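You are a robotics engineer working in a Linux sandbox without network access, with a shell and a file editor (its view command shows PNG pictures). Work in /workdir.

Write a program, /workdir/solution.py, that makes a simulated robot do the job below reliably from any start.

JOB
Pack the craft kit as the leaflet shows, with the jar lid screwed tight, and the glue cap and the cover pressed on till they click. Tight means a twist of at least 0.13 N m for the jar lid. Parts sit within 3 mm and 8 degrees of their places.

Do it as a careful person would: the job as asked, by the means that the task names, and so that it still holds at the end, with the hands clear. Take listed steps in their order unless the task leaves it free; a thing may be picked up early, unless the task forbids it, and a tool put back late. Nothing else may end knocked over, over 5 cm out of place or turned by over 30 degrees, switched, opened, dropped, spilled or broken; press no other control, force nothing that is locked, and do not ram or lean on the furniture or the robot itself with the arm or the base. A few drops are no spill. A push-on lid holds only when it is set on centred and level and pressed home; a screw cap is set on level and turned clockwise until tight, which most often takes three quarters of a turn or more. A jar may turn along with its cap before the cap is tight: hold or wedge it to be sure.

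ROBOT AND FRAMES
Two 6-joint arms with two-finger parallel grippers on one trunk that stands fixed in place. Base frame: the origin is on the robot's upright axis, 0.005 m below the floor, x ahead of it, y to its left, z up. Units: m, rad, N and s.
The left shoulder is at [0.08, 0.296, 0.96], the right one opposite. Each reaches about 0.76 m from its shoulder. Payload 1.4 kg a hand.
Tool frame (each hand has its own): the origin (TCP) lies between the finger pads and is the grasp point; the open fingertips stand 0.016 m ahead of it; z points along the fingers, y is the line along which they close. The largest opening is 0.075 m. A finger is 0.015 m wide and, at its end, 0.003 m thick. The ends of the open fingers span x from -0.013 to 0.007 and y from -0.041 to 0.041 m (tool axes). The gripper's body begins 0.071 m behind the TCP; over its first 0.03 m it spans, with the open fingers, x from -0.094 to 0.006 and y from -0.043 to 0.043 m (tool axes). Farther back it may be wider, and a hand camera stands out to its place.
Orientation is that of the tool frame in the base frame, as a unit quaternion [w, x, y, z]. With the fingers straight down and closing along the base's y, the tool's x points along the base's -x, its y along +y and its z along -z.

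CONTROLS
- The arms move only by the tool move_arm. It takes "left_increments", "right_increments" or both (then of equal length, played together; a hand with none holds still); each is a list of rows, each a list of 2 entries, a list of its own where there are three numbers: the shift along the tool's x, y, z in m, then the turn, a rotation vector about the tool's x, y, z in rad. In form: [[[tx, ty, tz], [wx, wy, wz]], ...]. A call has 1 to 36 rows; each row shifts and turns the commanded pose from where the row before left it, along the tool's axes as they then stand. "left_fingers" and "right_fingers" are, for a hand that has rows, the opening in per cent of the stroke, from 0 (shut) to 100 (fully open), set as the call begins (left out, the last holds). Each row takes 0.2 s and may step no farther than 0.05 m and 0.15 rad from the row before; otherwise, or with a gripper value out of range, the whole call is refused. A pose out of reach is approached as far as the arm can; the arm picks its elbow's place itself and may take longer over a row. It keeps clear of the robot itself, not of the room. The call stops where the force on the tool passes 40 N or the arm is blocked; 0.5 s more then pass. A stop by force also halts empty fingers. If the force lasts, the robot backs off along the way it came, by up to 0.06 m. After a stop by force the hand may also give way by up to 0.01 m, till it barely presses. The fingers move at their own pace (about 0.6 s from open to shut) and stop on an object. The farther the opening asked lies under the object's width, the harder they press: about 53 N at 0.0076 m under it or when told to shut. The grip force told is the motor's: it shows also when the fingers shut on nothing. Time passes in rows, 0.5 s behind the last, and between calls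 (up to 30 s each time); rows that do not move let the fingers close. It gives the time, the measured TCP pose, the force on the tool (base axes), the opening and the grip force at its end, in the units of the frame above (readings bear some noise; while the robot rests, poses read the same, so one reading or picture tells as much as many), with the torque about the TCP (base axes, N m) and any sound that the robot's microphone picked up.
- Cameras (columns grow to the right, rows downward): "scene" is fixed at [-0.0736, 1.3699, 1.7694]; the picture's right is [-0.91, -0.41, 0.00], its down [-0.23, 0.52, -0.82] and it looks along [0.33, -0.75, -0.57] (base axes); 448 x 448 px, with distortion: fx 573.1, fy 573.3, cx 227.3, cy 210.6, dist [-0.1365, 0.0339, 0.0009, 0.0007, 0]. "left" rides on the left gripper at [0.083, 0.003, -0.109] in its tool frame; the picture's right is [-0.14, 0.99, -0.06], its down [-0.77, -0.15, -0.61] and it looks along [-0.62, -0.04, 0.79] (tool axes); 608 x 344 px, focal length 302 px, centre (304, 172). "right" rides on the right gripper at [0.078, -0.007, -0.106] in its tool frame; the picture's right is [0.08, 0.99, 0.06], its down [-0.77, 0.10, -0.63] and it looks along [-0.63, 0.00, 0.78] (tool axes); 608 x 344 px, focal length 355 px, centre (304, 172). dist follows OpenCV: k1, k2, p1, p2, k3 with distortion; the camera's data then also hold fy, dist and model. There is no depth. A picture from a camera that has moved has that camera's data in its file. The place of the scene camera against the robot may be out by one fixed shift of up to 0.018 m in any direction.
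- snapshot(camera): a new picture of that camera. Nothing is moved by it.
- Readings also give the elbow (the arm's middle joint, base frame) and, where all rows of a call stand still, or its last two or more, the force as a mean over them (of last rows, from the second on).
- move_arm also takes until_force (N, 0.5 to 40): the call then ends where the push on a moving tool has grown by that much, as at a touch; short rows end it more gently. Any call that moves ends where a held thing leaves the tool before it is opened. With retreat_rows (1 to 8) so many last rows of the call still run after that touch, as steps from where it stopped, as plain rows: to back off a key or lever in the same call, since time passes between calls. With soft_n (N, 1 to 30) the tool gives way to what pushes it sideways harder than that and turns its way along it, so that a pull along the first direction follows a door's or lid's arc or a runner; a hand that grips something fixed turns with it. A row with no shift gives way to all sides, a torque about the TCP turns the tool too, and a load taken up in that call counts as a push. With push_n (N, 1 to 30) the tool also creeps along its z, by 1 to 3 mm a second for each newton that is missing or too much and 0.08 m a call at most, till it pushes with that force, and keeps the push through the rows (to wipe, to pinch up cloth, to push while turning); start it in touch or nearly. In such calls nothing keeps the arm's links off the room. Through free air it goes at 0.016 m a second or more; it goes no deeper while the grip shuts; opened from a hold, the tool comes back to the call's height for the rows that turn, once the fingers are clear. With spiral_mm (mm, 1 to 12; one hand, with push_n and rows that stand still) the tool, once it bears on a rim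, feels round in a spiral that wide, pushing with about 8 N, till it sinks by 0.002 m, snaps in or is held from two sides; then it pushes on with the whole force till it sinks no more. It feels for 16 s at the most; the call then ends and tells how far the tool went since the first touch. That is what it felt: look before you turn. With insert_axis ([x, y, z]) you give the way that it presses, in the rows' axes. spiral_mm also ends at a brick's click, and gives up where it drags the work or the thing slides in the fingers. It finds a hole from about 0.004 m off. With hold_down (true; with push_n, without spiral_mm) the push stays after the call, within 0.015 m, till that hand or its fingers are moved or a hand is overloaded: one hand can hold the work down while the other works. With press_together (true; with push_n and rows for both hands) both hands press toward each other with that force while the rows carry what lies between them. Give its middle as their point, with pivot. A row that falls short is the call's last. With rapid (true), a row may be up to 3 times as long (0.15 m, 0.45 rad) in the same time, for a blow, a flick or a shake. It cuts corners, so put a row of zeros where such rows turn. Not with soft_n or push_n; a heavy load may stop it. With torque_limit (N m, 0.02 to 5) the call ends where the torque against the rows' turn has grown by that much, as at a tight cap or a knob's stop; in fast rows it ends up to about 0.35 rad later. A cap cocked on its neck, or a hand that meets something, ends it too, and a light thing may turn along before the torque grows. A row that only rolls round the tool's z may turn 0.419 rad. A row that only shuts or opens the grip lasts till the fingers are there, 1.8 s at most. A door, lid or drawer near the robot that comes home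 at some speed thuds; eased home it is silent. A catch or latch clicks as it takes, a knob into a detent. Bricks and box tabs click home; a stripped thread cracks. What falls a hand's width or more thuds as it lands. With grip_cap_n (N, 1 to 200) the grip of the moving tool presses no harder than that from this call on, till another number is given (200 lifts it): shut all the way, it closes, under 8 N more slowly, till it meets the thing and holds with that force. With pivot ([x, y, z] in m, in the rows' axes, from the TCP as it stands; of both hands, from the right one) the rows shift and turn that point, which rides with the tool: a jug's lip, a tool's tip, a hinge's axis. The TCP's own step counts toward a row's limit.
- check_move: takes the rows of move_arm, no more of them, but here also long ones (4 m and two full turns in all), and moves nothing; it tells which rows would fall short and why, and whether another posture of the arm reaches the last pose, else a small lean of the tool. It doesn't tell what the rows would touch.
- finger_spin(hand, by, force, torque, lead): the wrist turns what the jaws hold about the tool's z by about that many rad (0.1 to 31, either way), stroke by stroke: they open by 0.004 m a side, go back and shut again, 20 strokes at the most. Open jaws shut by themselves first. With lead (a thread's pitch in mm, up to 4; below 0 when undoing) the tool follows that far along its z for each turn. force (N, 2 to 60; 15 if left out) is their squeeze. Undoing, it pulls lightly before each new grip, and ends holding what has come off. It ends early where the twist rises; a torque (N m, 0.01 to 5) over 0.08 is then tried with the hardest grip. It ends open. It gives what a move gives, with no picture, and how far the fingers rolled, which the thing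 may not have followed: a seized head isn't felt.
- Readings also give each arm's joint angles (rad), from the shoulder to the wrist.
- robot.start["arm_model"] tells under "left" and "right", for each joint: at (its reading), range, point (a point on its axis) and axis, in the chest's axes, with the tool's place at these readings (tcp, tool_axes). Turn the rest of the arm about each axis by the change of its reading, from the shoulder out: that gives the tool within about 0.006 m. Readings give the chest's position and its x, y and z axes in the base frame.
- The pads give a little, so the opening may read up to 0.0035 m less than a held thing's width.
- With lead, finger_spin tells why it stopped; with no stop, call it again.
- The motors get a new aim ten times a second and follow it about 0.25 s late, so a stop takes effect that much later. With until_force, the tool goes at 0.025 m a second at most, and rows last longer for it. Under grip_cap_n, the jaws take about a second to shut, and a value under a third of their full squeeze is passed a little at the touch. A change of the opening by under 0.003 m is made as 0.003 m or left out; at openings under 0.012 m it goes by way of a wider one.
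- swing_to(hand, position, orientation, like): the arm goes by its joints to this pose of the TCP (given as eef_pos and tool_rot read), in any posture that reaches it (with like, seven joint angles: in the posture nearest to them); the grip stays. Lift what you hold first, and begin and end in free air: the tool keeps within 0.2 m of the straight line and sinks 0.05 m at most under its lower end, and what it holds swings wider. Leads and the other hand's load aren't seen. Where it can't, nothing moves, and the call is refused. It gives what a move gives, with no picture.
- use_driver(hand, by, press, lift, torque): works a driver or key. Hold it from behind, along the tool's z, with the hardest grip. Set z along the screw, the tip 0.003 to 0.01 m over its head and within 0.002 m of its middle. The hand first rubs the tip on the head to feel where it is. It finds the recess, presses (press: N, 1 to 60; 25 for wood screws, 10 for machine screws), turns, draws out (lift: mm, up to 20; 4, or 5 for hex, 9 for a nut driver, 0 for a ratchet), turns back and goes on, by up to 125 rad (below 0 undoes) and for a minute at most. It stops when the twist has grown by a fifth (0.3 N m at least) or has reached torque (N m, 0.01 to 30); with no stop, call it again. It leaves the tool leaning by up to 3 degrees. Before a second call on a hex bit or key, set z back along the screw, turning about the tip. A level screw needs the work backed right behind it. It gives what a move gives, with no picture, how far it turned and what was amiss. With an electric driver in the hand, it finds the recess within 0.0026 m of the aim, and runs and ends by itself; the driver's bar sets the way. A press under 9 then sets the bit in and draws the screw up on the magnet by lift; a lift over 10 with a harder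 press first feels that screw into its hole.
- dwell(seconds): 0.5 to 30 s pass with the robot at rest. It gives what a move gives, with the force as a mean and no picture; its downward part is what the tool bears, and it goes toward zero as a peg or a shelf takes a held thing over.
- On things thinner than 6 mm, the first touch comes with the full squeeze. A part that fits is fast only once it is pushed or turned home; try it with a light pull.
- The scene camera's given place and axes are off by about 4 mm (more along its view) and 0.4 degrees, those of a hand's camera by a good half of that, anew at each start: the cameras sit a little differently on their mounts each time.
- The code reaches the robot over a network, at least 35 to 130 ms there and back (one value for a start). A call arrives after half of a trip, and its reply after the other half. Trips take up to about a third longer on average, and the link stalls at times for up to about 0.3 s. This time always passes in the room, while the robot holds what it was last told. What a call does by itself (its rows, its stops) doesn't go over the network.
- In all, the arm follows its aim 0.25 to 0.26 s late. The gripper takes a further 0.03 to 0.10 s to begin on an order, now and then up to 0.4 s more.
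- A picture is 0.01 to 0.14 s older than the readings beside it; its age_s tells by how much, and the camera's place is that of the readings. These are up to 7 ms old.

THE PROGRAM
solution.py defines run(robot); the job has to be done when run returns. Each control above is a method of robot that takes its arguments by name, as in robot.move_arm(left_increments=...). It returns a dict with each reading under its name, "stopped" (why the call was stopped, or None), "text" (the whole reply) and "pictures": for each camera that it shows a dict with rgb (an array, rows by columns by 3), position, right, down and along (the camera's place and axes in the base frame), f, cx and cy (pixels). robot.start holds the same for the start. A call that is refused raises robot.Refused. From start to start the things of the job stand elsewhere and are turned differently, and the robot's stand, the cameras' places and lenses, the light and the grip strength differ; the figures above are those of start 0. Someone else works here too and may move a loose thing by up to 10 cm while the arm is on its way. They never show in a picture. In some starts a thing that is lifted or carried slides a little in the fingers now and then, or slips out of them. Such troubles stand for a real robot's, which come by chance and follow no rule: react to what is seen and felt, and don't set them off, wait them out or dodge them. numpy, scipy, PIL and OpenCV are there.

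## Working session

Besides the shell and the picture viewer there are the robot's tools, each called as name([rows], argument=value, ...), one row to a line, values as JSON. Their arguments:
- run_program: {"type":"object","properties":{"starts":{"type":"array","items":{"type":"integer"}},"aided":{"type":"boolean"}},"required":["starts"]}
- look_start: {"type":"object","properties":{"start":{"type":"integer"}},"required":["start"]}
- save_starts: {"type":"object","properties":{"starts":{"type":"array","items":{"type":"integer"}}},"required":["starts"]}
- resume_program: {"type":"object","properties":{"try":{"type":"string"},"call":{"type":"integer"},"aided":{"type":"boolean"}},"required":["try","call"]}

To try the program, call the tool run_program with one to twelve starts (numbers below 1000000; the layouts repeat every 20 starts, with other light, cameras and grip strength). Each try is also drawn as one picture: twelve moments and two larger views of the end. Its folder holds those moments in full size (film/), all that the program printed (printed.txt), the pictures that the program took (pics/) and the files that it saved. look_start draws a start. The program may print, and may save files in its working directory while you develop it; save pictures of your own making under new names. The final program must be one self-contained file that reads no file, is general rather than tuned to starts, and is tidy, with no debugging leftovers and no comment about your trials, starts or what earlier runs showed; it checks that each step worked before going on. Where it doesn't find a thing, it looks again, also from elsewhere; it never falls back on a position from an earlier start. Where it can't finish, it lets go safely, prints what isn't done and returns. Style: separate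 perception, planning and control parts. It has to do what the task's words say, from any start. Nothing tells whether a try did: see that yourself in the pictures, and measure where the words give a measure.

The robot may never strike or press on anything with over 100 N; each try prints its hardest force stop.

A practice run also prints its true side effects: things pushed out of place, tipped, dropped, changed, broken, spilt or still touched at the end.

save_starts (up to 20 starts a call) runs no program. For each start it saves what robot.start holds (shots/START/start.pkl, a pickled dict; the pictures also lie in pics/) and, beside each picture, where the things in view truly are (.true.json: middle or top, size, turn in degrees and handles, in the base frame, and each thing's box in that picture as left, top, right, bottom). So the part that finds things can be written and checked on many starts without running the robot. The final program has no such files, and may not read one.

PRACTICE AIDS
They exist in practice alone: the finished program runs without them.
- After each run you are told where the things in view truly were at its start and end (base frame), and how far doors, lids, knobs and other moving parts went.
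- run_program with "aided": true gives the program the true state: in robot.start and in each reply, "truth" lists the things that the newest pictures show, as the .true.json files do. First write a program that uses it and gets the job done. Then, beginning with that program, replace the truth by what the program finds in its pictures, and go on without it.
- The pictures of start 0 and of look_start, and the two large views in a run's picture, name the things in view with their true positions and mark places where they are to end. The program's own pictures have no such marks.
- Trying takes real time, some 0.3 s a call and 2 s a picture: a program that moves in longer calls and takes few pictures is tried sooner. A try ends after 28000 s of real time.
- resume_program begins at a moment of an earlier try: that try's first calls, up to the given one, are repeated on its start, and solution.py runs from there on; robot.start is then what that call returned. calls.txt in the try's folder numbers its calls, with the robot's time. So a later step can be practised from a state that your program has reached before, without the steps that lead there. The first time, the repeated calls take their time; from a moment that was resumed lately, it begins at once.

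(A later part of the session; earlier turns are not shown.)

```bash
cd /workdir/dev; ./summ 040; cat ctx; cat summ
```

```text
== 040_start161 moves 24 gauges 65 sunk 15
300:SETBACK the orange chalk can't be lined up
1480:END [] cpu95
== 040_start162 moves 28 gauges 47 sunk 13
405:SETBACK the grey chalk has moved
1088:SETBACK the glue cap isn't where it was
1447: DOUBT orange chalk None TRUE [ 0.7 -0.9] z[-0.5 13.5] tilt0 yaw180.0
1539:END [] cpu101
== 040_start163 moves 26 gauges 48 sunk 13
323: DOUBT yellow chalk False TRUE [-31.5   0.5] z[ 0.5 14.5] tilt0 yaw0.0
330:SETBACK the yellow chalk has moved
1041:SETBACK the jar lid has moved
1361:END [] cpu98
== 040_start164 moves 24 gauges 54 sunk 13
49:SETBACK the grey chalk has moved
1090:SETBACK the jar lid isn't where it was
1500: DOUBT grey chalk None TRUE [0.  0.5] z[-0.5 14.5] tilt0 yaw0.0
1592:END [] cpu92
== 040_start165 moves 21 gauges 48 sunk 13
116:SETBACK the orange chalk isn't where it was
124: DOUBT orange chalk False TRUE [123.1 -89.8] z[-9.6  5.4] tilt0 yaw46.0
1110: DOUBT orange chalk None TRUE [-0.  -0.3] z[ 0.4 14.4] tilt0 yaw180.0
1124: DOUBT spool None TRUE [ 0.6 -0.5] z[ 0.7 40.7] tilt0 yaw229.0
1212:END [] cpu87
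== 040_start166 moves 20 gauges 49 sunk 13
1456:END [] cpu94
== 040_start167 moves 28 gauges 56 sunk 14
1166:SETBACK the fingers missed the jar lid
1179:SETBACK the jar lid has moved
1202:SETBACK the fingers missed the jar lid
1521:SETBACK the cover didn't come along 0
1572: DOUBT orange chalk None TRUE [ 0.7 -0.6] z[ 0.3 15.3] tilt0 yaw0.0
1583: DOUBT stamp None TRUE [-0.2  1.5] z[ 0.3 27.3] tilt0 yaw-270.0
1590: DOUBT glue cap None TRUE [ 0.2 -0.1] z[ 0.8 20.8] tilt0 yaw-83.0
1605: DOUBT glue cap False TRUE [ 0.2 -0.1] z[ 0.8 20.8] tilt0 yaw-83.0
1687:END [] cpu125
== 040_start168 moves 20 gauges 56 sunk 14
164:SETBACK the yellow chalk has moved
1318: DOUBT pink chalk None TRUE [-0.   0.5] z[ 0. 15.] tilt0 yaw-180.0
1409:END [] cpu90
== 040_start170 moves 24 gauges 49 sunk 13
743:SETBACK the glitter jar isn't where it was
751: DOUBT glitter jar False TRUE [-288.3  124.3] z[-9.7 31.3] tilt0 yaw5.0
1382:END [] cpu95
== 040_start174 moves 25 gauges 50 sunk 13
1315:END [] cpu96
== 040_start178 moves 27 gauges 52 sunk 13
227:SETBACK the hand doesn't get to its place
255:  !#113 move l n8 t203.2 [661.8 112.6 800.5] F [-4.   1.8 -0.7] Mz 0.01 o 0.0  stopped in row 7 (left hand): the held thing left the tool; the commanded pose is now the measured one
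256:SETBACK stopped in row 7 (left hand): the held thing left the tool; the commanded pose is now the measured one
264: DOUBT orange chalk False TRUE [292.2  59.5] z[-9.8  5.2] tilt0 yaw-114.0
272:SETBACK the orange chalk has moved
450: DOUBT grey chalk None TRUE [-31.3   1.3] z[ 0.2 15.2] tilt0 yaw0.0
1313: DOUBT orange chalk None TRUE [0.4 0. ] z[ 0.2 15.2] tilt0 yaw180.0
1315: DOUBT yellow chalk None TRUE [ 0.8 -0.5] z[ 0.2 15.2] tilt0 yaw0.0
1329: DOUBT sticker roll None TRUE [-0.7  0.3] z[ 0.4 20.4] tilt0 yaw-95.0
1331: DOUBT glue cap None TRUE [ 0.4 -0.3] z[ 0.5 20.5] tilt0 yaw-59.0
1345: DOUBT sticker roll None TRUE [-0.7  0.3] z[ 0.4 20.4] tilt0 yaw-95.0
1346: DOUBT glue cap None TRUE [ 0.4 -0.3] z[ 0.5 20.5] tilt0 yaw-59.0
1422:END [] cpu111
== 040_start180 moves 31 gauges 52 sunk 13
134:  !#66 move r n18 t127.4 [ 421.4 -246.6  814.8] F [-0.9 -0.1  0.7] Mz 0.01 o 0.0382  stops so far: 1, the hardest at 40 N | stopped in row 16 (right hand): the force on the tool passed its limit at 40 N (the readings are from 
135:SETBACK stopped in row 16 (right hand): the force on the tool passed its limit at 40 N (the readings are from after the stop); the commanded pose is now the measured one
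136:  !#67 move r n7 t129.3 [ 421.9 -246.3  845.2] F [ 0.7  0.1 -0.5] Mz -0.01 o 0.0382  stops so far: 1, the hardest at 40 N
137:  !#68 move r n17 t133.4 [469.2 -10.1 794. ] F [-0.1  0.8  1.7] Mz 0.03 o 0.0382  stops so far: 1, the hardest at 40 N
164:  !#70 move r n7 t136.2 [468.   -9.  778.8] F [2.3 1.  7.8] Mz -0.01 o 0.0382 {'until_force': 22} stops so far: 1, the hardest at 40 N
165:  !#71 move r n2 t137.2 [467.7  -8.3 778. ] F [ 1.3  0.3 11.6] Mz -0.02 o 0.0382 {'until_force': 22} stops so far: 1, the hardest at 40 N
166:  !#72 move r n2 t138.2 [468.2  -9.4 777.5] F [ 1.6  1.  15.1] Mz -0.03 o 0.0382 {'until_force': 22} stops so far: 1, the hardest at 40 N
167:  !#73 move r n2 t139.2 [468.1  -9.  777.3] F [-4.2 -3.  14.9] Mz -0.03 o 0.0382 {'until_force': 22} stops so far: 1, the hardest at 40 N
168:  !#74 move r n7 t141.2 [475.1  -4.2 764.6] F [-1.  -0.6  9.5] Mz 0.01 o 0.0385  stops so far: 1, the hardest at 40 N
169:  !#75 move r n5 t142.8 [476.1  -4.  765.8] F [2.  1.8 4.8] Mz -0.01 o 0.0385  stops so far: 1, the hardest at 40 N
170:  !#76 move r n5 t144.4 [476.3  -4.1 766.2] F [-2.1 -1.3  0.4] Mz 0.02 o 0.0385  stops so far: 1, the hardest at 40 N
171:  !#77 move r n5 t146.0 [476.3  -4.4 765.9] F [2.9 2.7 4.4] Mz 0.01 o 0.0385  stops so far: 1, the hardest at 40 N
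172:  !#78 move r n2 t147.2 [477.7  -8.4 766.5] F [ 4.6 -0.1  6.5] Mz 0.01 o 0.0551  stops so far: 1, the hardest at 40 N
173:  !#79 move r n8 t149.4 [468.3  -9.4 792.9] F [ 3.7  2.8 -0.6] Mz 0.0 o 0.0554  stops so far: 1, the hardest at 40 N
182:  !#81 move r n8 t152.6 [472.4  -0.7 799.8] F [ 0.1 -0.1  1.7] Mz 0.06 o 0.0554  stops so far: 1, the hardest at 40 N
189:  !#83 move r n2 t153.9 [473.4  -2.8 790.3] F [-4.7 -3.8  1. ] Mz 0.02 o 0.0554  stops so far: 1, the hardest at 40 N
195:  !#85 move r n9 t156.6 [478.7  -1.6 770.1] F [-1.3 -0.3  0.7] Mz -0.01 o 0.0554 {'until_force': 22} stops so far: 1, the hardest at 40 N
196:  !#86 move r n3 t158.6 [479.3  -1.3 769.4] F [4.8 2.4 1.9] Mz -0.01 o 0.0387 {'grip_cap_n': 25} stops so far: 1, the hardest at 40 N
201:  !#88 move r n8 t161.0 [478.3  -2.1 792.9] F [ 0.8  1.3 -1.3] Mz 0.01 o 0.0387  stops so far: 1, the hardest at 40 N
206:  !#90 move r n16 t165.0 [ 398.6 -170.   792.7] F [0.5 0.5 1.2] Mz -0.06 o 0.0387  stops so far: 1, the hardest at 40 N
233:  !#92 move r n8 t168.0 [ 400.8 -168.   774.2] F [-1.2  1.7  4.5] Mz 0.03 o 0.0387 {'until_force': 22} stops so far: 1, the hardest at 40 N
234:  !#93 move r n2 t169.0 [ 400.1 -170.   772.1] F [-0.3  0.8  2.1] Mz 0.07 o 0.0387 {'until_force': 22} stops so far: 1, the hardest at 40 N
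235:  !#94 move r n6 t170.8 [ 399.2 -170.1  765.8] F [0.5 0.6 5.9] Mz 0.04 o 0.0387  stops so far: 1, the hardest at 40 N
236:  !#95 move r n5 t172.4 [ 399.7 -170.2  766. ] F [-4.4 -0.2  5.6] Mz 0.02 o 0.0387  stops so far: 1, the hardest at 40 N
237:  !#96 move r n5 t174.0 [ 399.7 -170.4  766.3] F [-2.5 -0.3  3.8] Mz 0.01 o 0.0387  stops so far: 1, the hardest at 40 N
238:  !#97 move r n2 t175.6 [ 399.6 -169.2  766.9] F [-0.9  0.5  0.6] Mz 0.02 o 0.0546  stops so far: 1, the hardest at 40 N
239:  !#98 move r n8 t177.8 [ 397.4 -171.4  796.2] F [-1.5  0.4 -1.7] Mz 0.03 o 0.0546  stops so far: 1, the hardest at 40 N
247:  !#100 move r n12 t181.9 [ 244.6 -272.6 1040.5] F [-1.4  0.7 -1.3] Mz -0.03 o 0.0203  stops so far: 1, the hardest at 40 N
248:  !#101 move l n11 t184.7 [413.2 173.4 815.6] F [-1.7  0.6  0. ] Mz -0.01 o 0.0499  stops so far: 1, the hardest at 40 N
255:  !#103 move l n2 t186.0 [413.1 172.9 808.2] F [-0.9  1.5  0.7] Mz -0.01 o 0.0499  stops so far: 1, the hardest at 40 N
262:  !#105 move l n12 t189.4 [413.5 173.9 772.3] F [-3.2  1.6  1.9] Mz 0.02 o 0.0499 {'until_force': 22} stops so far: 1, the hardest at 40 N
263:  !#106 move l n3 t191.4 [414.8 174.  772. ] F [ 3.9 -1.6  0.3] Mz 0.01 o 0.0333 {'grip_cap_n': 25} stops so far: 1, the hardest at 40 N
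268:  !#108 move l n8 t193.7 [414.4 173.9 796.8] F [ 2.  -0.2 -2.6] Mz 0.0 o 0.0333  stops so far: 1, the hardest at 40 N
294:  !#110 move l n9 t196.8 [399.6 251.5 797.5] F [ 0.5 -0.5  1. ] Mz 0.0 o 0.0333  stops so far: 1, the hardest at 40 N
321:  !#112 move l n8 t199.8 [398.5 250.6 777.5] F [-0.2 -0.6  2. ] Mz 0.01 o 0.0333 {'until_force': 22} stops so far: 1, the hardest at 40 N
322:  !#113 move l n6 t201.6 [399.  251.1 770.9] F [ 2.2 -0.8  7.5] Mz -0.02 o 0.0333  stops so far: 1, the hardest at 40 N
323:  !#114 move l n5 t203.2 [399.  250.9 771.3] F [1.7 0.8 3.8] Mz -0.02 o 0.0333  stops so far: 1, the hardest at 40 N
324:  !#115 move l n2 t204.4 [398.5 251.4 770.6] F [-0.6  0.4  0.3] Mz -0.01 o 0.0494  stops so far: 1, the hardest at 40 N
325:  !#116 move l n10 t207.0 [399.7 251.2 812.6] F [ 2.2  0.4 -1.2] Mz 0.01 o 0.0494  stops so far: 1, the hardest at 40 N
334:  !#118 move l n11 t210.6 [ 244.6  271.3 1041.5] F [ 0.8 -0.5 -0.2] Mz -0.04 o 0.0218  stops so far: 1, the hardest at 40 N
335:  !#119 move r n16 t214.4 [569.3  -6.6 807.9] F [ 1.  -0.1  0.9] Mz 0.02 o 0.0361  stops so far: 1, the hardest at 40 N
340:  !#121 move r n2 t215.8 [573.5  -3.6 802.1] F [1.7 0.5 1.1] Mz 0.0 o 0.0361  stops so far: 1, the hardest at 40 N
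345:  !#123 move r n8 t218.3 [579.5  -0.3 786.3] F [-8.2 -3.8  0.1] Mz -0.04 o 0.0361 {'until_force': 22} stops so far: 1, the hardest at 40 N
346:  !#124 move r n3 t220.1 [580.   -0.6 786.2] F [-8.9 -4.5 -0.1] Mz -0.02 o 0.0208 {'grip_cap_n': 45} stops so far: 1, the hardest at 40 N
347:  !#125 move r n24 t225.5 [415.9 -22.1 784.9] F [ 2.2  1.1 -0.9] Mz -0.06 o 0.0208  stops so far: 1, the hardest at 40 N
348:  !#126 move r n2 t226.7 [415.6 -21.7 784.9] F [ 1.3 -0.5 -2.3] Mz -0.04 o 0.0369  stops so far: 1, the hardest at 40 N
349:  !#127 move r n8 t228.9 [407.3 -27.3 808.9] F [ 2.5  1.9 -1.8] Mz 0.0 o 0.0369  stops so far: 1, the hardest at 40 N
361:  !#129 move r n9 t232.9 [418.3 -22.4 805.4] F [-2.7 -2.   0.4] Mz 0.02 o 0.0369  stops so far: 1, the hardest at 40 N
367:  !#131 move r n2 t234.3 [419.2 -24.3 797.5] F [-3.6 -2.9  1.6] Mz 0.03 o 0.0369  stops so far: 1, the hardest at 40 N
373:  !#133 move r n8 t236.8 [418.9 -22.2 780. ] F [1.  0.6 1.3] Mz -0.01 o 0.0369 {'until_force': 22} stops so far: 1, the hardest at 40 N
374:  !#134 move r n3 t238.0 [419.  -23.4 779.6] F [3.7 3.1 3.8] Mz -0.03 o 0.0369 {'until_force': 22} stops so far: 1, the hardest at 40 N
375:  !#135 move r n3 t239.8 [418.8 -23.4 779.6] F [ 0.   0.2 -0.3] Mz 0.0 o 0.0211 {'grip_cap_n': 45} stops so far: 1, the hardest at 40 N
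376:  !#136 move r n6 t241.6 [398.6 -22.7 781.1] F [ 0.6  0.6 -1.3] Mz -0.02 o 0.0211  stops so far: 1, the hardest at 40 N
377:  !#137 move r n2 t242.8 [399.2 -22.3 782. ] F [-0.6 -1.  -0.8] Mz 0.03 o 0.0372  stops so far: 1, the hardest at 40 N
378:  !#138 move r n8 t245.0 [397.9 -23.8 806.1] F [ 0.4  0.6 -1.4] Mz 0.01 o 0.0372  stops so far: 1, the hardest at 40 N
386:  !#140 move r n13 t249.1 [ 246.1 -272.4 1041.7] F [1.7 0.8 1.2] Mz 0.02 o 0.0213  stops so far: 1, the hardest at 40 N
387:  !#141 move l n12 t252.1 [395.5 328.4 789.2] F [-0.8 -1.1  1. ] Mz 0.04 o 0.0299  stops so far: 1, the hardest at 40 N
394:  !#143 move l n2 t253.5 [395.1 327.  778.8] F [-0.2 -0.3  1.3] Mz 0.01 o 0.0299  stops so far: 1, the hardest at 40 N
401:  !#145 move l n7 t255.9 [395.4 326.7 765.5] F [-1.4 -0.2  1.5] Mz 0.01 o 0.0299 {'until_force': 22} stops so far: 1, the hardest at 40 N
402:  !#146 move l n3 t257.9 [396.2 326.4 765.1] F [0.2 0.4 0. ] Mz -0.03 o 0.0135 {'grip_cap_n': 25} stops so far: 1, the hardest at 40 N
407:  !#148 move l n2 t259.3 [396.2 326.3 765.1] F [-0.5 -0.3  0.2] Mz 0.0 o 0.0294  stops so far: 1, the hardest at 40 N
408:  !#149 move l n3 t260.5 [396.6 326.4 767.5] F [ 2.   1.  -1.5] Mz 0.01 o 0.0294 {'until_force': 22} stops so far: 1, the hardest at 40 N
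409:  !#150 move l n3 t262.4 [396.6 326.1 767.4] F [ 1.2 -0.5 -0.9] Mz -0.03 o 0.0135 {'grip_cap_n': 25} stops so far: 1, the hardest at 40 N
414:  !#152 move l n8 t264.8 [397.5 326.5 792.4] F [-0.6  0.5 -1.5] Mz 0.0 o 0.0135  stops so far: 1, the hardest at 40 N
419:  !#154 move l n14 t268.4 [367.1 134.4 804.9] F [-0.2  0.4  1.1] Mz -0.03 o 0.0135  stops so far: 1, the hardest at 40 N
426:  !#156 move l n7 t270.7 [369.5 134.9 787.2] F [ 0.3 -1.5  0.3] Mz 0.05 o 0.0135 {'until_force': 22} stops so far: 1, the hardest at 40 N
433:  !#158 move l n9 t273.4 [369.4 135.6 776.6] F [-1.1  1.   4.5] Mz 0.0 o 0.0135  stops so far: 1, the hardest at 40 N
440:  !#160 move l n2 t274.9 [369.  136.5 776.6] F [-3.1  2.   4.2] Mz -0.02 o 0.0234  stops so far: 1, the hardest at 40 N
441:  !#161 move l n7 t276.9 [369.1 136.6 795.8] F [ 0.  -0.4 -1.3] Mz 0.02 o 0.0234  stops so far: 1, the hardest at 40 N
449:  !#163 move l n28 t283.7 [ 414.  -118.2  794.9] F [ 0.7 -0.7  0.2] Mz 0.02 o 0.0294  stops so far: 1, the hardest at 40 N
455:  !#165 move l n2 t285.1 [ 414.3 -118.1  784.8] F [-2.7  4.1  0.4] Mz 0.0 o 0.0294  stops so far: 1, the hardest at 40 N
461:  !#167 move l n7 t287.5 [ 416.1 -117.7  769.3] F [-1.3  1.7  0. ] Mz 0.0 o 0.0294 {'until_force': 22} stops so far: 1, the hardest at 40 N
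462:  !#168 move l n3 t289.4 [ 416.9 -118.9  770.6] F [ 3.3 -5.8  2.6] Mz 0.01 o 0.0135 {'grip_cap_n': 25} stops so far: 1, the hardest at 40 N
467:  !#170 move l n8 t291.8 [ 416.7 -118.4  794.4] F [-0.1  1.3 -1.5] Mz 0.03 o 0.0135  stops so far: 1, the hardest at 40 N
472:  !#172 move l n28 t298.2 [372.3 104.  806.8] F [-0.1 -0.5  1.1] Mz -0.07 o 0.0135  stops so far: 1, the hardest at 40 N
479:  !#174 move l n7 t300.5 [370.1 103.3 787.9] F [-3.6  1.4  1. ] Mz -0.05 o 0.0135 {'until_force': 22} stops so far: 1, the hardest at 40 N
486:  !#176 move l n2 t301.8 [371.2 102.  787.5] F [ 4.2 -2.  -1.6] Mz 0.06 o 0.0135 {'until_force': 22} stops so far: 1, the hardest at 40 N
493:  !#178 move l n8 t304.3 [371. 102. 778.] F [ 0.1 -0.1  4.1] Mz 0.0 o 0.0135  stops so far: 1, the hardest at 40 N
500:  !#180 move l n2 t305.8 [370.4 100.8 778. ] F [-0.6  0.2  4.2] Mz -0.02 o 0.0234  stops so far: 1, the hardest at 40 N
501:  !#181 move l n7 t307.8 [372.4 102.  797.2] F [ 0.6 -0.4 -1.7] Mz 0.03 o 0.0234  stops so far: 1, the hardest at 40 N
509:  !#183 move l n18 t312.6 [412.1 433.9 791.1] F [-0.6  0.4  1.6] Mz 0.01 o 0.0294  stops so far: 1, the hardest at 40 N
513:  !#185 move l n2 t313.8 [409.9 431.2 780.4] F [-0.4  0.5  1. ] Mz 0.01 o 0.0294  stops so far: 1, the hardest at 40 N
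517:  !#187 move l n7 t316.0 [409.9 430.8 766.6] F [-0.4  0.3  1.5] Mz -0.02 o 0.0294 {'until_force': 22} stops so far: 1, the hardest at 40 N
518:  !#188 move l n3 t318.0 [409.5 430.3 765.7] F [-1.2  0.2 -0.7] Mz -0.01 o 0.0135 {'grip_cap_n': 25} stops so far: 1, the hardest at 40 N
523:  !#190 move l n8 t320.3 [410.  430.5 791.8] F [ 1.8 -0.2 -2.7] Mz 0.01 o 0.0135  stops so far: 1, the hardest at 40 N
528:  !#192 move l n19 t324.9 [371.9  70.9 804.6] F [-0.5 -0.2  0.4] Mz -0.03 o 0.0135  stops so far: 1, the hardest at 40 N
535:  !#194 move l n7 t327.3 [371.4  73.2 785.4] F [-0.4  0.7  0.9] Mz -0.01 o 0.0135 {'until_force': 22} stops so far: 1, the hardest at 40 N
536:  !#195 move l n2 t328.3 [371.4  72.6 785.4] F [-0.3  0.2 -1.1] Mz -0.02 o 0.0135 {'until_force': 22} stops so far: 1, the hardest at 40 N
543:  !#197 move l n2 t329.6 [372.7  71.6 788. ] F [-3.7  1.9 -1.2] Mz -0.03 o 0.0135 {'until_force': 22} stops so far: 1, the hardest at 40 N
544:  !#198 move l n2 t330.6 [372.8  72.3 786.7] F [-0.6 -0.1  0.5] Mz -0.01 o 0.0135 {'until_force': 22} stops so far: 1, the hardest at 40 N
< truncated lines 153-365 >
...30.3] F [-2.3  2.  -0.9] Mz -0.03 o 0.0502  stops so far: 1, the hardest at 40 N
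1427:  !#524 move l n2 t870.4 [435.   72.7 820.2] F [-0.7 -0.2  0.5] Mz 0.0 o 0.0502  stops so far: 1, the hardest at 40 N
1430:  !#526 move l n7 t872.8 [434.8  71.9 807.2] F [-0.7  1.   1.4] Mz 0.02 o 0.0502 {'until_force': 22} stops so far: 1, the hardest at 40 N
1431:  !#527 move l n3 t874.8 [435.3  71.8 806. ] F [ 0.7 -0.8  1.3] Mz 0.03 o 0.0343 {'grip_cap_n': 25} stops so far: 1, the hardest at 40 N
1432:  !#528 move l n3 t876.0 [435.3  71.7 806. ] F [ 1.9 -0.2  1.7] Mz 0.03 o 0.0343 {'grip_cap_n': 200} stops so far: 1, the hardest at 40 N
1433:  !#529 move l n5 t877.5 [435.8  72.8 804.8] F [-0.4 -0.1  6.9] Mz 0.04 o 0.0343  stops so far: 1, the hardest at 40 N
1434:  !#530 move l n5 t879.1 [435.4  73.1 803.8] F [ 1.6 -0.4 13.5] Mz -0.01 o 0.0343  stops so far: 1, the hardest at 40 N
1435:  !#531 move l n24 t888.5 [433.4  78.1 803.7] F [ 0.4 -1.2 10.1] Mz 0.06 o 0.0343 {'torque_limit': 0.05} stops so far: 1, the hardest at 40 N
1436:  !#532 move l n5 t890.1 [433.8  78.3 804.9] F [-2.2  1.2  3. ] Mz 0.08 o 0.0343  stops so far: 1, the hardest at 40 N
1437:  !#533 move l n2 t891.3 [433.9  78.6 804.1] F [-3.6  2.5 -0.2] Mz -0.01 o 0.0502  stops so far: 1, the hardest at 40 N
1438:  !#534 move l n7 t893.3 [434.1  79.3 824.1] F [-0.5  0.6 -1.1] Mz -0.01 o 0.0502  stops so far: 1, the hardest at 40 N
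1446:  !#536 move l n21 t898.6 [433.5  70.4 829.5] F [-0.2  1.2  1.3] Mz -0.02 o 0.0502  stops so far: 1, the hardest at 40 N
1449:  !#538 move l n2 t900.0 [435.   72.1 819.7] F [ 0.8 -1.   0.3] Mz -0.06 o 0.0502  stops so far: 1, the hardest at 40 N
1452:  !#540 move l n7 t902.3 [434.8  72.3 805.7] F [ 2.7 -1.8  0.5] Mz 0.01 o 0.0502 {'until_force': 22} stops so far: 1, the hardest at 40 N
1453:  !#541 move l n3 t904.3 [435.8  71.3 806.4] F [ 0.9 -0.5  1.3] Mz 0.03 o 0.0343 {'grip_cap_n': 25} stops so far: 1, the hardest at 40 N
1454:  !#542 move l n3 t905.5 [435.4  71.6 806. ] F [-0.8  1.4  0.5] Mz 0.01 o 0.0341 {'grip_cap_n': 200} stops so far: 1, the hardest at 40 N
1455:  !#543 move l n5 t907.1 [435.3  72.2 805.1] F [ 3.1 -2.2  6.8] Mz 0.03 o 0.0341  stops so far: 1, the hardest at 40 N
1456:  !#544 move l n5 t908.7 [435.2  72.9 804.2] F [ 2.7 -1.8 12. ] Mz 0.0 o 0.0341  stops so far: 1, the hardest at 40 N
1457:  !#545 move l n5 t910.3 [434.5  71.9 804. ] F [-2.1  2.  10.9] Mz -0.03 o 0.0341  stops so far: 1, the hardest at 40 N
1458:  !#546 move l n5 t911.9 [434.5  72.6 803.3] F [ 2.5 -1.2 15.2] Mz -0.01 o 0.0341  stops so far: 1, the hardest at 40 N
1459:  !#547 move l n24 t920.1 [433.1  78.6 803.3] F [-0.2 -1.3 12.6] Mz 0.05 o 0.0341 {'torque_limit': 0.05} stops so far: 1, the hardest at 40 N
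1460:  !#548 move l n5 t921.7 [434.   79.3 805. ] F [-4.   1.6  1.2] Mz 0.05 o 0.0341  stops so far: 1, the hardest at 40 N
1461:  !#549 move l n2 t922.9 [433.6  78.7 803.5] F [-3.2  2.8  0. ] Mz 0.04 o 0.0499  stops so far: 1, the hardest at 40 N
1462:  !#550 move l n7 t924.9 [433.3  79.9 822.9] F [ 0.5  1.1 -1.8] Mz -0.01 o 0.0499  stops so far: 1, the hardest at 40 N
1470:  !#552 move l n21 t930.2 [434.2  70.4 830.8] F [-0.1  0.1  1.7] Mz 0.0 o 0.0499  stops so far: 1, the hardest at 40 N
1473:  !#554 move l n2 t931.5 [434.9  73.3 819.2] F [-4.3  2.3 -0.2] Mz -0.01 o 0.0499  stops so far: 1, the hardest at 40 N
1476:  !#556 move l n7 t933.9 [436.3  72.2 807.5] F [-1.3  1.1  1.5] Mz -0.03 o 0.0499 {'until_force': 22} stops so far: 1, the hardest at 40 N
1477:  !#557 move l n3 t935.1 [434.8  73.2 806.2] F [ 0.9 -0.6  0.9] Mz 0.03 o 0.0499 {'until_force': 22} stops so far: 1, the hardest at 40 N
1478:  !#558 move l n3 t937.1 [434.3  73.5 804.8] F [ 2.2 -1.6 -0.5] Mz 0.04 o 0.0343 {'grip_cap_n': 25} stops so far: 1, the hardest at 40 N
1479:  !#559 move l n3 t938.3 [433.5  72.8 804.3] F [ 3.7 -2.8 -0.2] Mz -0.05 o 0.0343 {'grip_cap_n': 200} stops so far: 1, the hardest at 40 N
1480:  !#560 move l n5 t939.9 [434.1  74.2 803.3] F [ 1.7 -1.8  4.1] Mz -0.02 o 0.0343  stops so far: 1, the hardest at 40 N
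1481:  !#561 move l n5 t941.5 [433.5  73.4 802.4] F [ 3.6 -1.  11. ] Mz -0.01 o 0.0343  stops so far: 1, the hardest at 40 N
1482:  !#562 move l n5 t943.0 [433.7  73.7 801.9] F [-2.5  1.3 12. ] Mz -0.04 o 0.0343  stops so far: 1, the hardest at 40 N
1483:  !#563 move l n5 t944.6 [433.6  74.2 801.6] F [ 2.6 -2.1 12.4] Mz 0.0 o 0.0343  stops so far: 1, the hardest at 40 N
1486:  !#565 move l n5 t949.0 [431.6  74.4 802.7] F [-1.   1.1  9.9] Mz -0.03 o 0.0343  stops so far: 1, the hardest at 40 N
1487:  !#566 move l n5 t950.6 [431.7  74.6 801.5] F [ 3.2 -2.2 13.6] Mz -0.01 o 0.0343  stops so far: 1, the hardest at 40 N
1488:  !#567 move l n5 t952.2 [431.2  74.1 800. ] F [ 1.7 -0.1 18.8] Mz -0.05 o 0.0343  stops so far: 1, the hardest at 40 N
1489:  !#568 move l n5 t953.8 [430.8  75.4 798.8] F [ 2.4 -1.2 23.9] Mz -0.02 o 0.0341  stops so far: 1, the hardest at 40 N
1490:  !#569 move l n5 t955.4 [430.1  76.2 797.1] F [ 0.6 -0.9 28.7] Mz 0.01 o 0.0341  stops so far: 1, the hardest at 40 N
1491:  !#570 move l n5 t957.0 [429.   76.3 795. ] F [ 0.  -2.  28.8] Mz -0.03 o 0.0341  stops so far: 1, the hardest at 40 N
1492:  !#571 move l n5 t958.6 [428.5  77.1 792.5] F [-0.8 -2.  31.3] Mz -0.01 o 0.0341  stops so far: 1, the hardest at 40 N
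1493:  !#572 move l n5 t960.2 [428.1  76.4 792.2] F [-0.2 -1.1 32.2] Mz -0.03 o 0.0341  stops so far: 1, the hardest at 40 N
1494:  !#573 move l n20 t967.6 [427.8  82.3 790.7] F [ 0.8 -3.7 36.5] Mz 0.06 o 0.0341 {'torque_limit': 0.17} stops so far: 1, the hardest at 40 N
1495:  !#574 move l n5 t969.2 [429.5  81.7 794.9] F [-1.3 -0.2 23.9] Mz 0.01 o 0.0341  stops so far: 1, the hardest at 40 N
1496:  !#575 move l n5 t970.8 [431.6  80.6 798.3] F [-0.7 -1.7 18.8] Mz 0.01 o 0.0341  stops so far: 1, the hardest at 40 N
1497:  !#576 move l n5 t972.4 [433.   81.1 799.7] F [-2.2  1.1 10.6] Mz 0.05 o 0.0341  stops so far: 1, the hardest at 40 N
1498:  !#577 move l n5 t974.0 [433.5  81.6 800.9] F [ 1.  -3.   4.9] Mz 0.04 o 0.0341  stops so far: 1, the hardest at 40 N
1499:  !#578 move l n5 t975.6 [434.4  81.4 801. ] F [-4.   2.2  0.7] Mz 0.0 o 0.0341  stops so far: 1, the hardest at 40 N
1500:  !#579 move l n2 t976.8 [436.1  83.3 800.7] F [ 1.3 -1.7  0.7] Mz 0.02 o 0.0502  stops so far: 1, the hardest at 40 N
1501:  !#580 move l n7 t978.8 [435.1  82.5 820.5] F [ 0.7 -0.8 -2.2] Mz 0.0 o 0.0502  stops so far: 1, the hardest at 40 N
1509:  !#582 move l n21 t984.0 [435.5  73.3 831.2] F [ 0.3 -0.7  1.3] Mz -0.02 o 0.0502  stops so far: 1, the hardest at 40 N
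1512:  !#584 move l n2 t985.4 [434.6  74.5 819.7] F [ 1.8 -2.6  0.8] Mz 0.08 o 0.0502  stops so far: 1, the hardest at 40 N
1515:  !#586 move l n7 t987.8 [435.8  73.4 808. ] F [-0.7 -0.2  0.9] Mz 0.0 o 0.0502 {'until_force': 22} stops so far: 1, the hardest at 40 N
1516:  !#587 move l n3 t989.8 [435.8  73.  807. ] F [-3.1  1.9  0. ] Mz 0.0 o 0.0343 {'grip_cap_n': 25} stops so far: 1, the hardest at 40 N
1517:  !#588 move l n3 t991.0 [436.   72.9 806.9] F [-0.3 -0.3  0.7] Mz 0.02 o 0.0343 {'grip_cap_n': 200} stops so far: 1, the hardest at 40 N
1518:  !#589 move l n5 t992.5 [435.5  73.2 805.9] F [ 3.7 -0.7  9. ] Mz -0.03 o 0.0343  stops so far: 1, the hardest at 40 N
1519:  !#590 move l n5 t994.2 [435.8  74.1 805.3] F [-3.6  1.5 10.7] Mz -0.01 o 0.0343  stops so far: 1, the hardest at 40 N
1520:  !#591 move l n5 t995.8 [435.7  73.9 804.9] F [-0.9  0.3 13. ] Mz 0.01 o 0.0343  stops so far: 1, the hardest at 40 N
1523:  !#593 move l n5 t1001.7 [432.9  74.6 805.6] F [ 2.8 -0.6  9.5] Mz -0.03 o 0.0343  stops so far: 1, the hardest at 40 N
1524:  !#594 move l n5 t1003.3 [432.8  75.4 804.6] F [ 1.5 -1.5 12.5] Mz -0.03 o 0.0343  stops so far: 1, the hardest at 40 N
1525:  !#595 move l n5 t1004.9 [432.2  75.4 803.6] F [ 2.2 -1.8 20.8] Mz -0.04 o 0.0343  stops so far: 1, the hardest at 40 N
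1526:  !#596 move l n5 t1006.5 [432.2  75.9 802.8] F [ 0.4 -0.5 25.2] Mz 0.0 o 0.0343  stops so far: 1, the hardest at 40 N
1527:  !#597 move l n5 t1008.0 [429.7  75.6 801. ] F [ 1.9 -0.6 29.3] Mz -0.03 o 0.0343  stops so far: 1, the hardest at 40 N
1528:  !#598 move l n5 t1009.6 [429.   76.2 799.1] F [ 0.7 -1.  30.5] Mz -0.05 o 0.0343  stops so far: 1, the hardest at 40 N
1529:  !#599 move l n5 t1011.2 [428.3  76.7 796.8] F [ 0.3 -1.3 31.6] Mz -0.04 o 0.0343  stops so far: 1, the hardest at 40 N
1530:  !#600 move l n5 t1012.8 [428.3  77.2 796.4] F [ 0.9 -1.6 30.9] Mz 0.01 o 0.0343  stops so far: 1, the hardest at 40 N
1531:  !#601 move l n5 t1014.4 [428.7  77.7 796.2] F [ 0.  -0.8 33.7] Mz -0.01 o 0.0343  stops so far: 1, the hardest at 40 N
1534:  !#603 move l n5 t1018.4 [428.4  76.4 803.5] F [ 1.7 -1.4 20.5] Mz 0.03 o 0.0343  stops so far: 1, the hardest at 40 N
1535:  !#604 move l n5 t1020.0 [427.5  76.1 802.7] F [ 0.9 -0.6 23.5] Mz 0.04 o 0.0343  stops so far: 1, the hardest at 40 N
1536:  !#605 move l n5 t1021.6 [426.   77.4 801.1] F [ 3.1 -2.1 28.9] Mz 0.02 o 0.0343  stops so far: 1, the hardest at 40 N
1537:  !#606 move l n5 t1023.2 [425.2  77.4 798.3] F [ 2.5  0.  31.4] Mz 0.01 o 0.0343  stops so far: 1, the hardest at 40 N
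1538:  !#607 move l n5 t1024.8 [424.7  77.8 796.9] F [ 2.  -1.8 29.6] Mz 0.0 o 0.0343  stops so far: 1, the hardest at 40 N
1539:  !#608 move l n5 t1026.4 [424.5  78.2 796.2] F [ 1.5  1.1 33.6] Mz 0.01 o 0.0343  stops so far: 1, the hardest at 40 N
1542:  !#610 move l n5 t1029.2 [426.9  76.9 803.5] F [ 2.4 -0.2 21.1] Mz -0.02 o 0.0343  stops so far: 1, the hardest at 40 N
1543:  !#611 move l n5 t1030.8 [426.2  77.2 802.6] F [ 1.  -0.9 23.7] Mz 0.02 o 0.0343  stops so far: 1, the hardest at 40 N
1544:  !#612 move l n5 t1032.3 [424.8  78.3 800.7] F [ 2.1 -0.3 28.8] Mz -0.01 o 0.0343  stops so far: 1, the hardest at 40 N
1545:  !#613 move l n5 t1033.9 [423.8  78.3 797.9] F [ 0.6 -1.3 30.2] Mz -0.03 o 0.0343  stops so far: 1, the hardest at 40 N
1546:  !#614 move l n5 t1035.5 [423.3  78.6 796.7] F [ 3.5 -2.3 31.2] Mz 0.02 o 0.0343  stops so far: 1, the hardest at 40 N
1547:  !#615 move l n5 t1037.1 [423.   78.4 796.2] F [ 1.2 -0.5 34.4] Mz -0.03 o 0.0343  stops so far: 1, the hardest at 40 N
1548:  !#616 move l n10 t1040.9 [422.1  79.7 796. ] F [ 2.3 -1.9 33.1] Mz 0.12 o 0.0343 {'torque_limit': 0.22} stops so far: 1, the hardest at 40 N
1549:  !#617 move l n5 t1042.5 [424.2  79.7 800.8] F [ 1.7 -1.8 28.1] Mz 0.06 o 0.0343  stops so far: 1, the hardest at 40 N
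1550:  !#618 move l n5 t1044.1 [426.3  79.2 803. ] F [ 0.9 -1.7 22.4] Mz 0.04 o 0.0343  stops so far: 1, the hardest at 40 N
1551:  !#619 move l n5 t1045.7 [426.8  79.  804.8] F [-1.1  0.6 10.5] Mz 0.01 o 0.0343  stops so far: 1, the hardest at 40 N
1552:  !#620 move l n5 t1047.3 [427.2  79.8 805.8] F [ 3.1 -2.5  6.9] Mz 0.06 o 0.0343  stops so far: 1, the hardest at 40 N
1553:  !#621 move l n5 t1048.9 [426.7  80.7 807. ] F [-3.8  3.2  1.4] Mz 0.02 o 0.0343  stops so far: 1, the hardest at 40 N
1562:  !#623 move l n2 t1050.3 [426.5  80.8 807.1] F [-2.5  1.4 -0.1] Mz 0.0 o 0.0502  stops so far: 1, the hardest at 40 N
1563:  !#624 move l n7 t1052.3 [425.4  81.5 826.3] F [ 0.2  0.9 -1.1] Mz 0.02 o 0.0502  stops so far: 1, the hardest at 40 N
1570:  !#626 move l n7 t1054.9 [409.6  83.4 935.4] F [-1.9  0.6 -1.2] Mz -0.02 o 0.0021  stops so far: 1, the hardest at 40 N
1573: DOUBT orange chalk None TRUE [ 1.4 -1.4] z[-0.5 14.5] tilt0 yaw0.0
1598:  !#628 move l n21 t1060.3 [374.6  32.5 935. ] F [ 3.1 -1.7 -0.1] Mz -0.05 o 0.0021  stops so far: 1, the hardest at 40 N
1605:  !#630 move l n15 t1064.4 [ 243.6  272.9 1040.7] F [ 1.9 -1.   1. ] Mz 0.03 o 0.0203  stops so far: 1, the hardest at 40 N
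1606:  !#631 move r n15 t1068.1 [ 539.3 -277.6  872.3] F [-5.1  0.5 -0.7] Mz 0.05 o 0.0302  stops so far: 1, the hardest at 40 N
1609:  !#633 move r n2 t1069.3 [ 540.2 -283.5  868.8] F [-0.5  0.4  1.3] Mz 0.01 o 0.0302  stops so far: 1, the hardest at 40 N
1610:  !#634 move r n2 t1070.3 [ 539.1 -284.4  866.1] F [3.3 1.  0.6] Mz -0.03 o 0.0302  stops so far: 1, the hardest at 40 N
1613:  !#636 move r n9 t1072.9 [ 542.1 -288.4  843. ] F [0.  0.1 0.8] Mz -0.04 o 0.0302 {'until_force': 22} stops so far: 1, the hardest at 40 N
1614:  !#637 move r n3 t1074.1 [ 540.6 -287.2  843.1] F [0.7 0.1 0.9] Mz -0.04 o 0.0302 {'until_force': 22} stops so far: 1, the hardest at 40 N
1615:  !#638 move r n3 t1075.7 [ 541.1 -286.5  843.2] F [-5.6 -0.7  0.3] Mz 0.03 o 0.0148 {'grip_cap_n': 45} stops so far: 1, the hardest at 40 N
1620:  !#640 move r n8 t1078.0 [ 539.8 -286.8  866. ] F [ 0.1 -0.7 -2.8] Mz -0.05 o 0.0148  stops so far: 1, the hardest at 40 N
1625:  !#642 move r n29 t1084.7 [394.2  56.3 923.5] F [4.4 5.1 1.1] Mz -0.04 o 0.0148  stops so far: 1, the hardest at 40 N
1632:  !#644 move r n2 t1086.0 [394.6  59.3 924.2] F [1.3 2.1 0.5] Mz -0.01 o 0.0148 {'until_force': 22} stops so far: 1, the hardest at 40 N
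1645:  !#647 move r n15 t1090.4 [393.1  60.2 865.3] F [ 2.7  2.6 -0.1] Mz 0.02 o 0.0148 {'until_force': 22} stops so far: 1, the hardest at 40 N
1649:  !#649 move r n9 t1093.1 [392.6  60.5 852.7] F [2.5 2.6 4.7] Mz 0.01 o 0.0148  stops so far: 1, the hardest at 40 N
1653:  !#651 move r n5 t1095.0 [392.5  60.  851.4] F [ 2.2  1.3 10.5] Mz -0.01 o 0.0148  stops so far: 1, the hardest at 40 N
1655:  !#653 move r n5 t1098.2 [391.8  59.7 848.4] F [ 0.5 -0.9 20. ] Mz 0.0 o 0.0148  stops so far: 1, the hardest at 40 N
1656:  !#654 move r n5 t1099.8 [392.   59.6 848.7] F [ 1.9  0.6 18.1] Mz 0.01 o 0.0148  stops so far: 1, the hardest at 40 N
1657:  !#655 move r n5 t1101.4 [392.6  60.  850.6] F [-2.5 -3.   5.4] Mz 0.0 o 0.0148  stops so far: 1, the hardest at 40 N
1658:  !#656 move r n5 t1103.0 [392.9  61.1 851. ] F [-3.9 -4.6  0.3] Mz -0.01 o 0.0148  stops so far: 1, the hardest at 40 N
1659:  !#657 move r n5 t1104.6 [392.9  60.9 850.8] F [3.8 2.3 6.2] Mz -0.02 o 0.0148  stops so far: 1, the hardest at 40 N
1660:  !#658 move r n5 t1106.2 [393.3  61.4 851.3] F [2.7 3.2 3.5] Mz -0.01 o 0.0148  stops so far: 1, the hardest at 40 N
1661:  !#659 move r n2 t1107.6 [392.4  61.3 850.6] F [1.7 1.  0.9] Mz 0.03 o 0.0247  stops so far: 1, the hardest at 40 N
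1662:  !#660 move r n8 t1109.8 [393.3  55.3 880.7] F [ 0.2 -0.3 -1.3] Mz -0.04 o 0.0247  stops so far: 1, the hardest at 40 N
1664:  !#661 move r n17 t1113.8 [ 246.3 -273.8 1039.6] F [1.9 0.8 1.2] Mz 0.02 o 0.0198  stops so far: 1, the hardest at 40 N
1665:END [] cpu132
#!/bin/bash
# ctx RUN_startN from,to [parts-regex to keep among fits]
sed -n "$2p" /workdir/runs/$1/log.txt | awk -v k="${3:-base}" '/^    fit/{if($0!~k)next; key=$2$3; if(key==last){n++; if(n>1)next}else n=0; last=key} / pic [0-9]+$/{next} /seated|dep /{next} 1' | sed -E 's/ +/ /g; s/\{.until_force.: 22\}/uf/' | cut -c1-${W:-130}
#!/bin/bash
# summ RUN: one block per start
for d in /workdir/runs/$1_start*; do echo "== $(basename $d) moves $(grep -c ^MOVE $d/log.txt) gauges $(grep -c gauge $d/log.txt) sunk $(grep -c gaugeS $d/log.txt)"; grep -nE "SETB|CRASH|END|DOUBT|!#" $d/log.txt | grep -vE "torque grew|heard: snap" | cut -c1-${W:-230}; done
```

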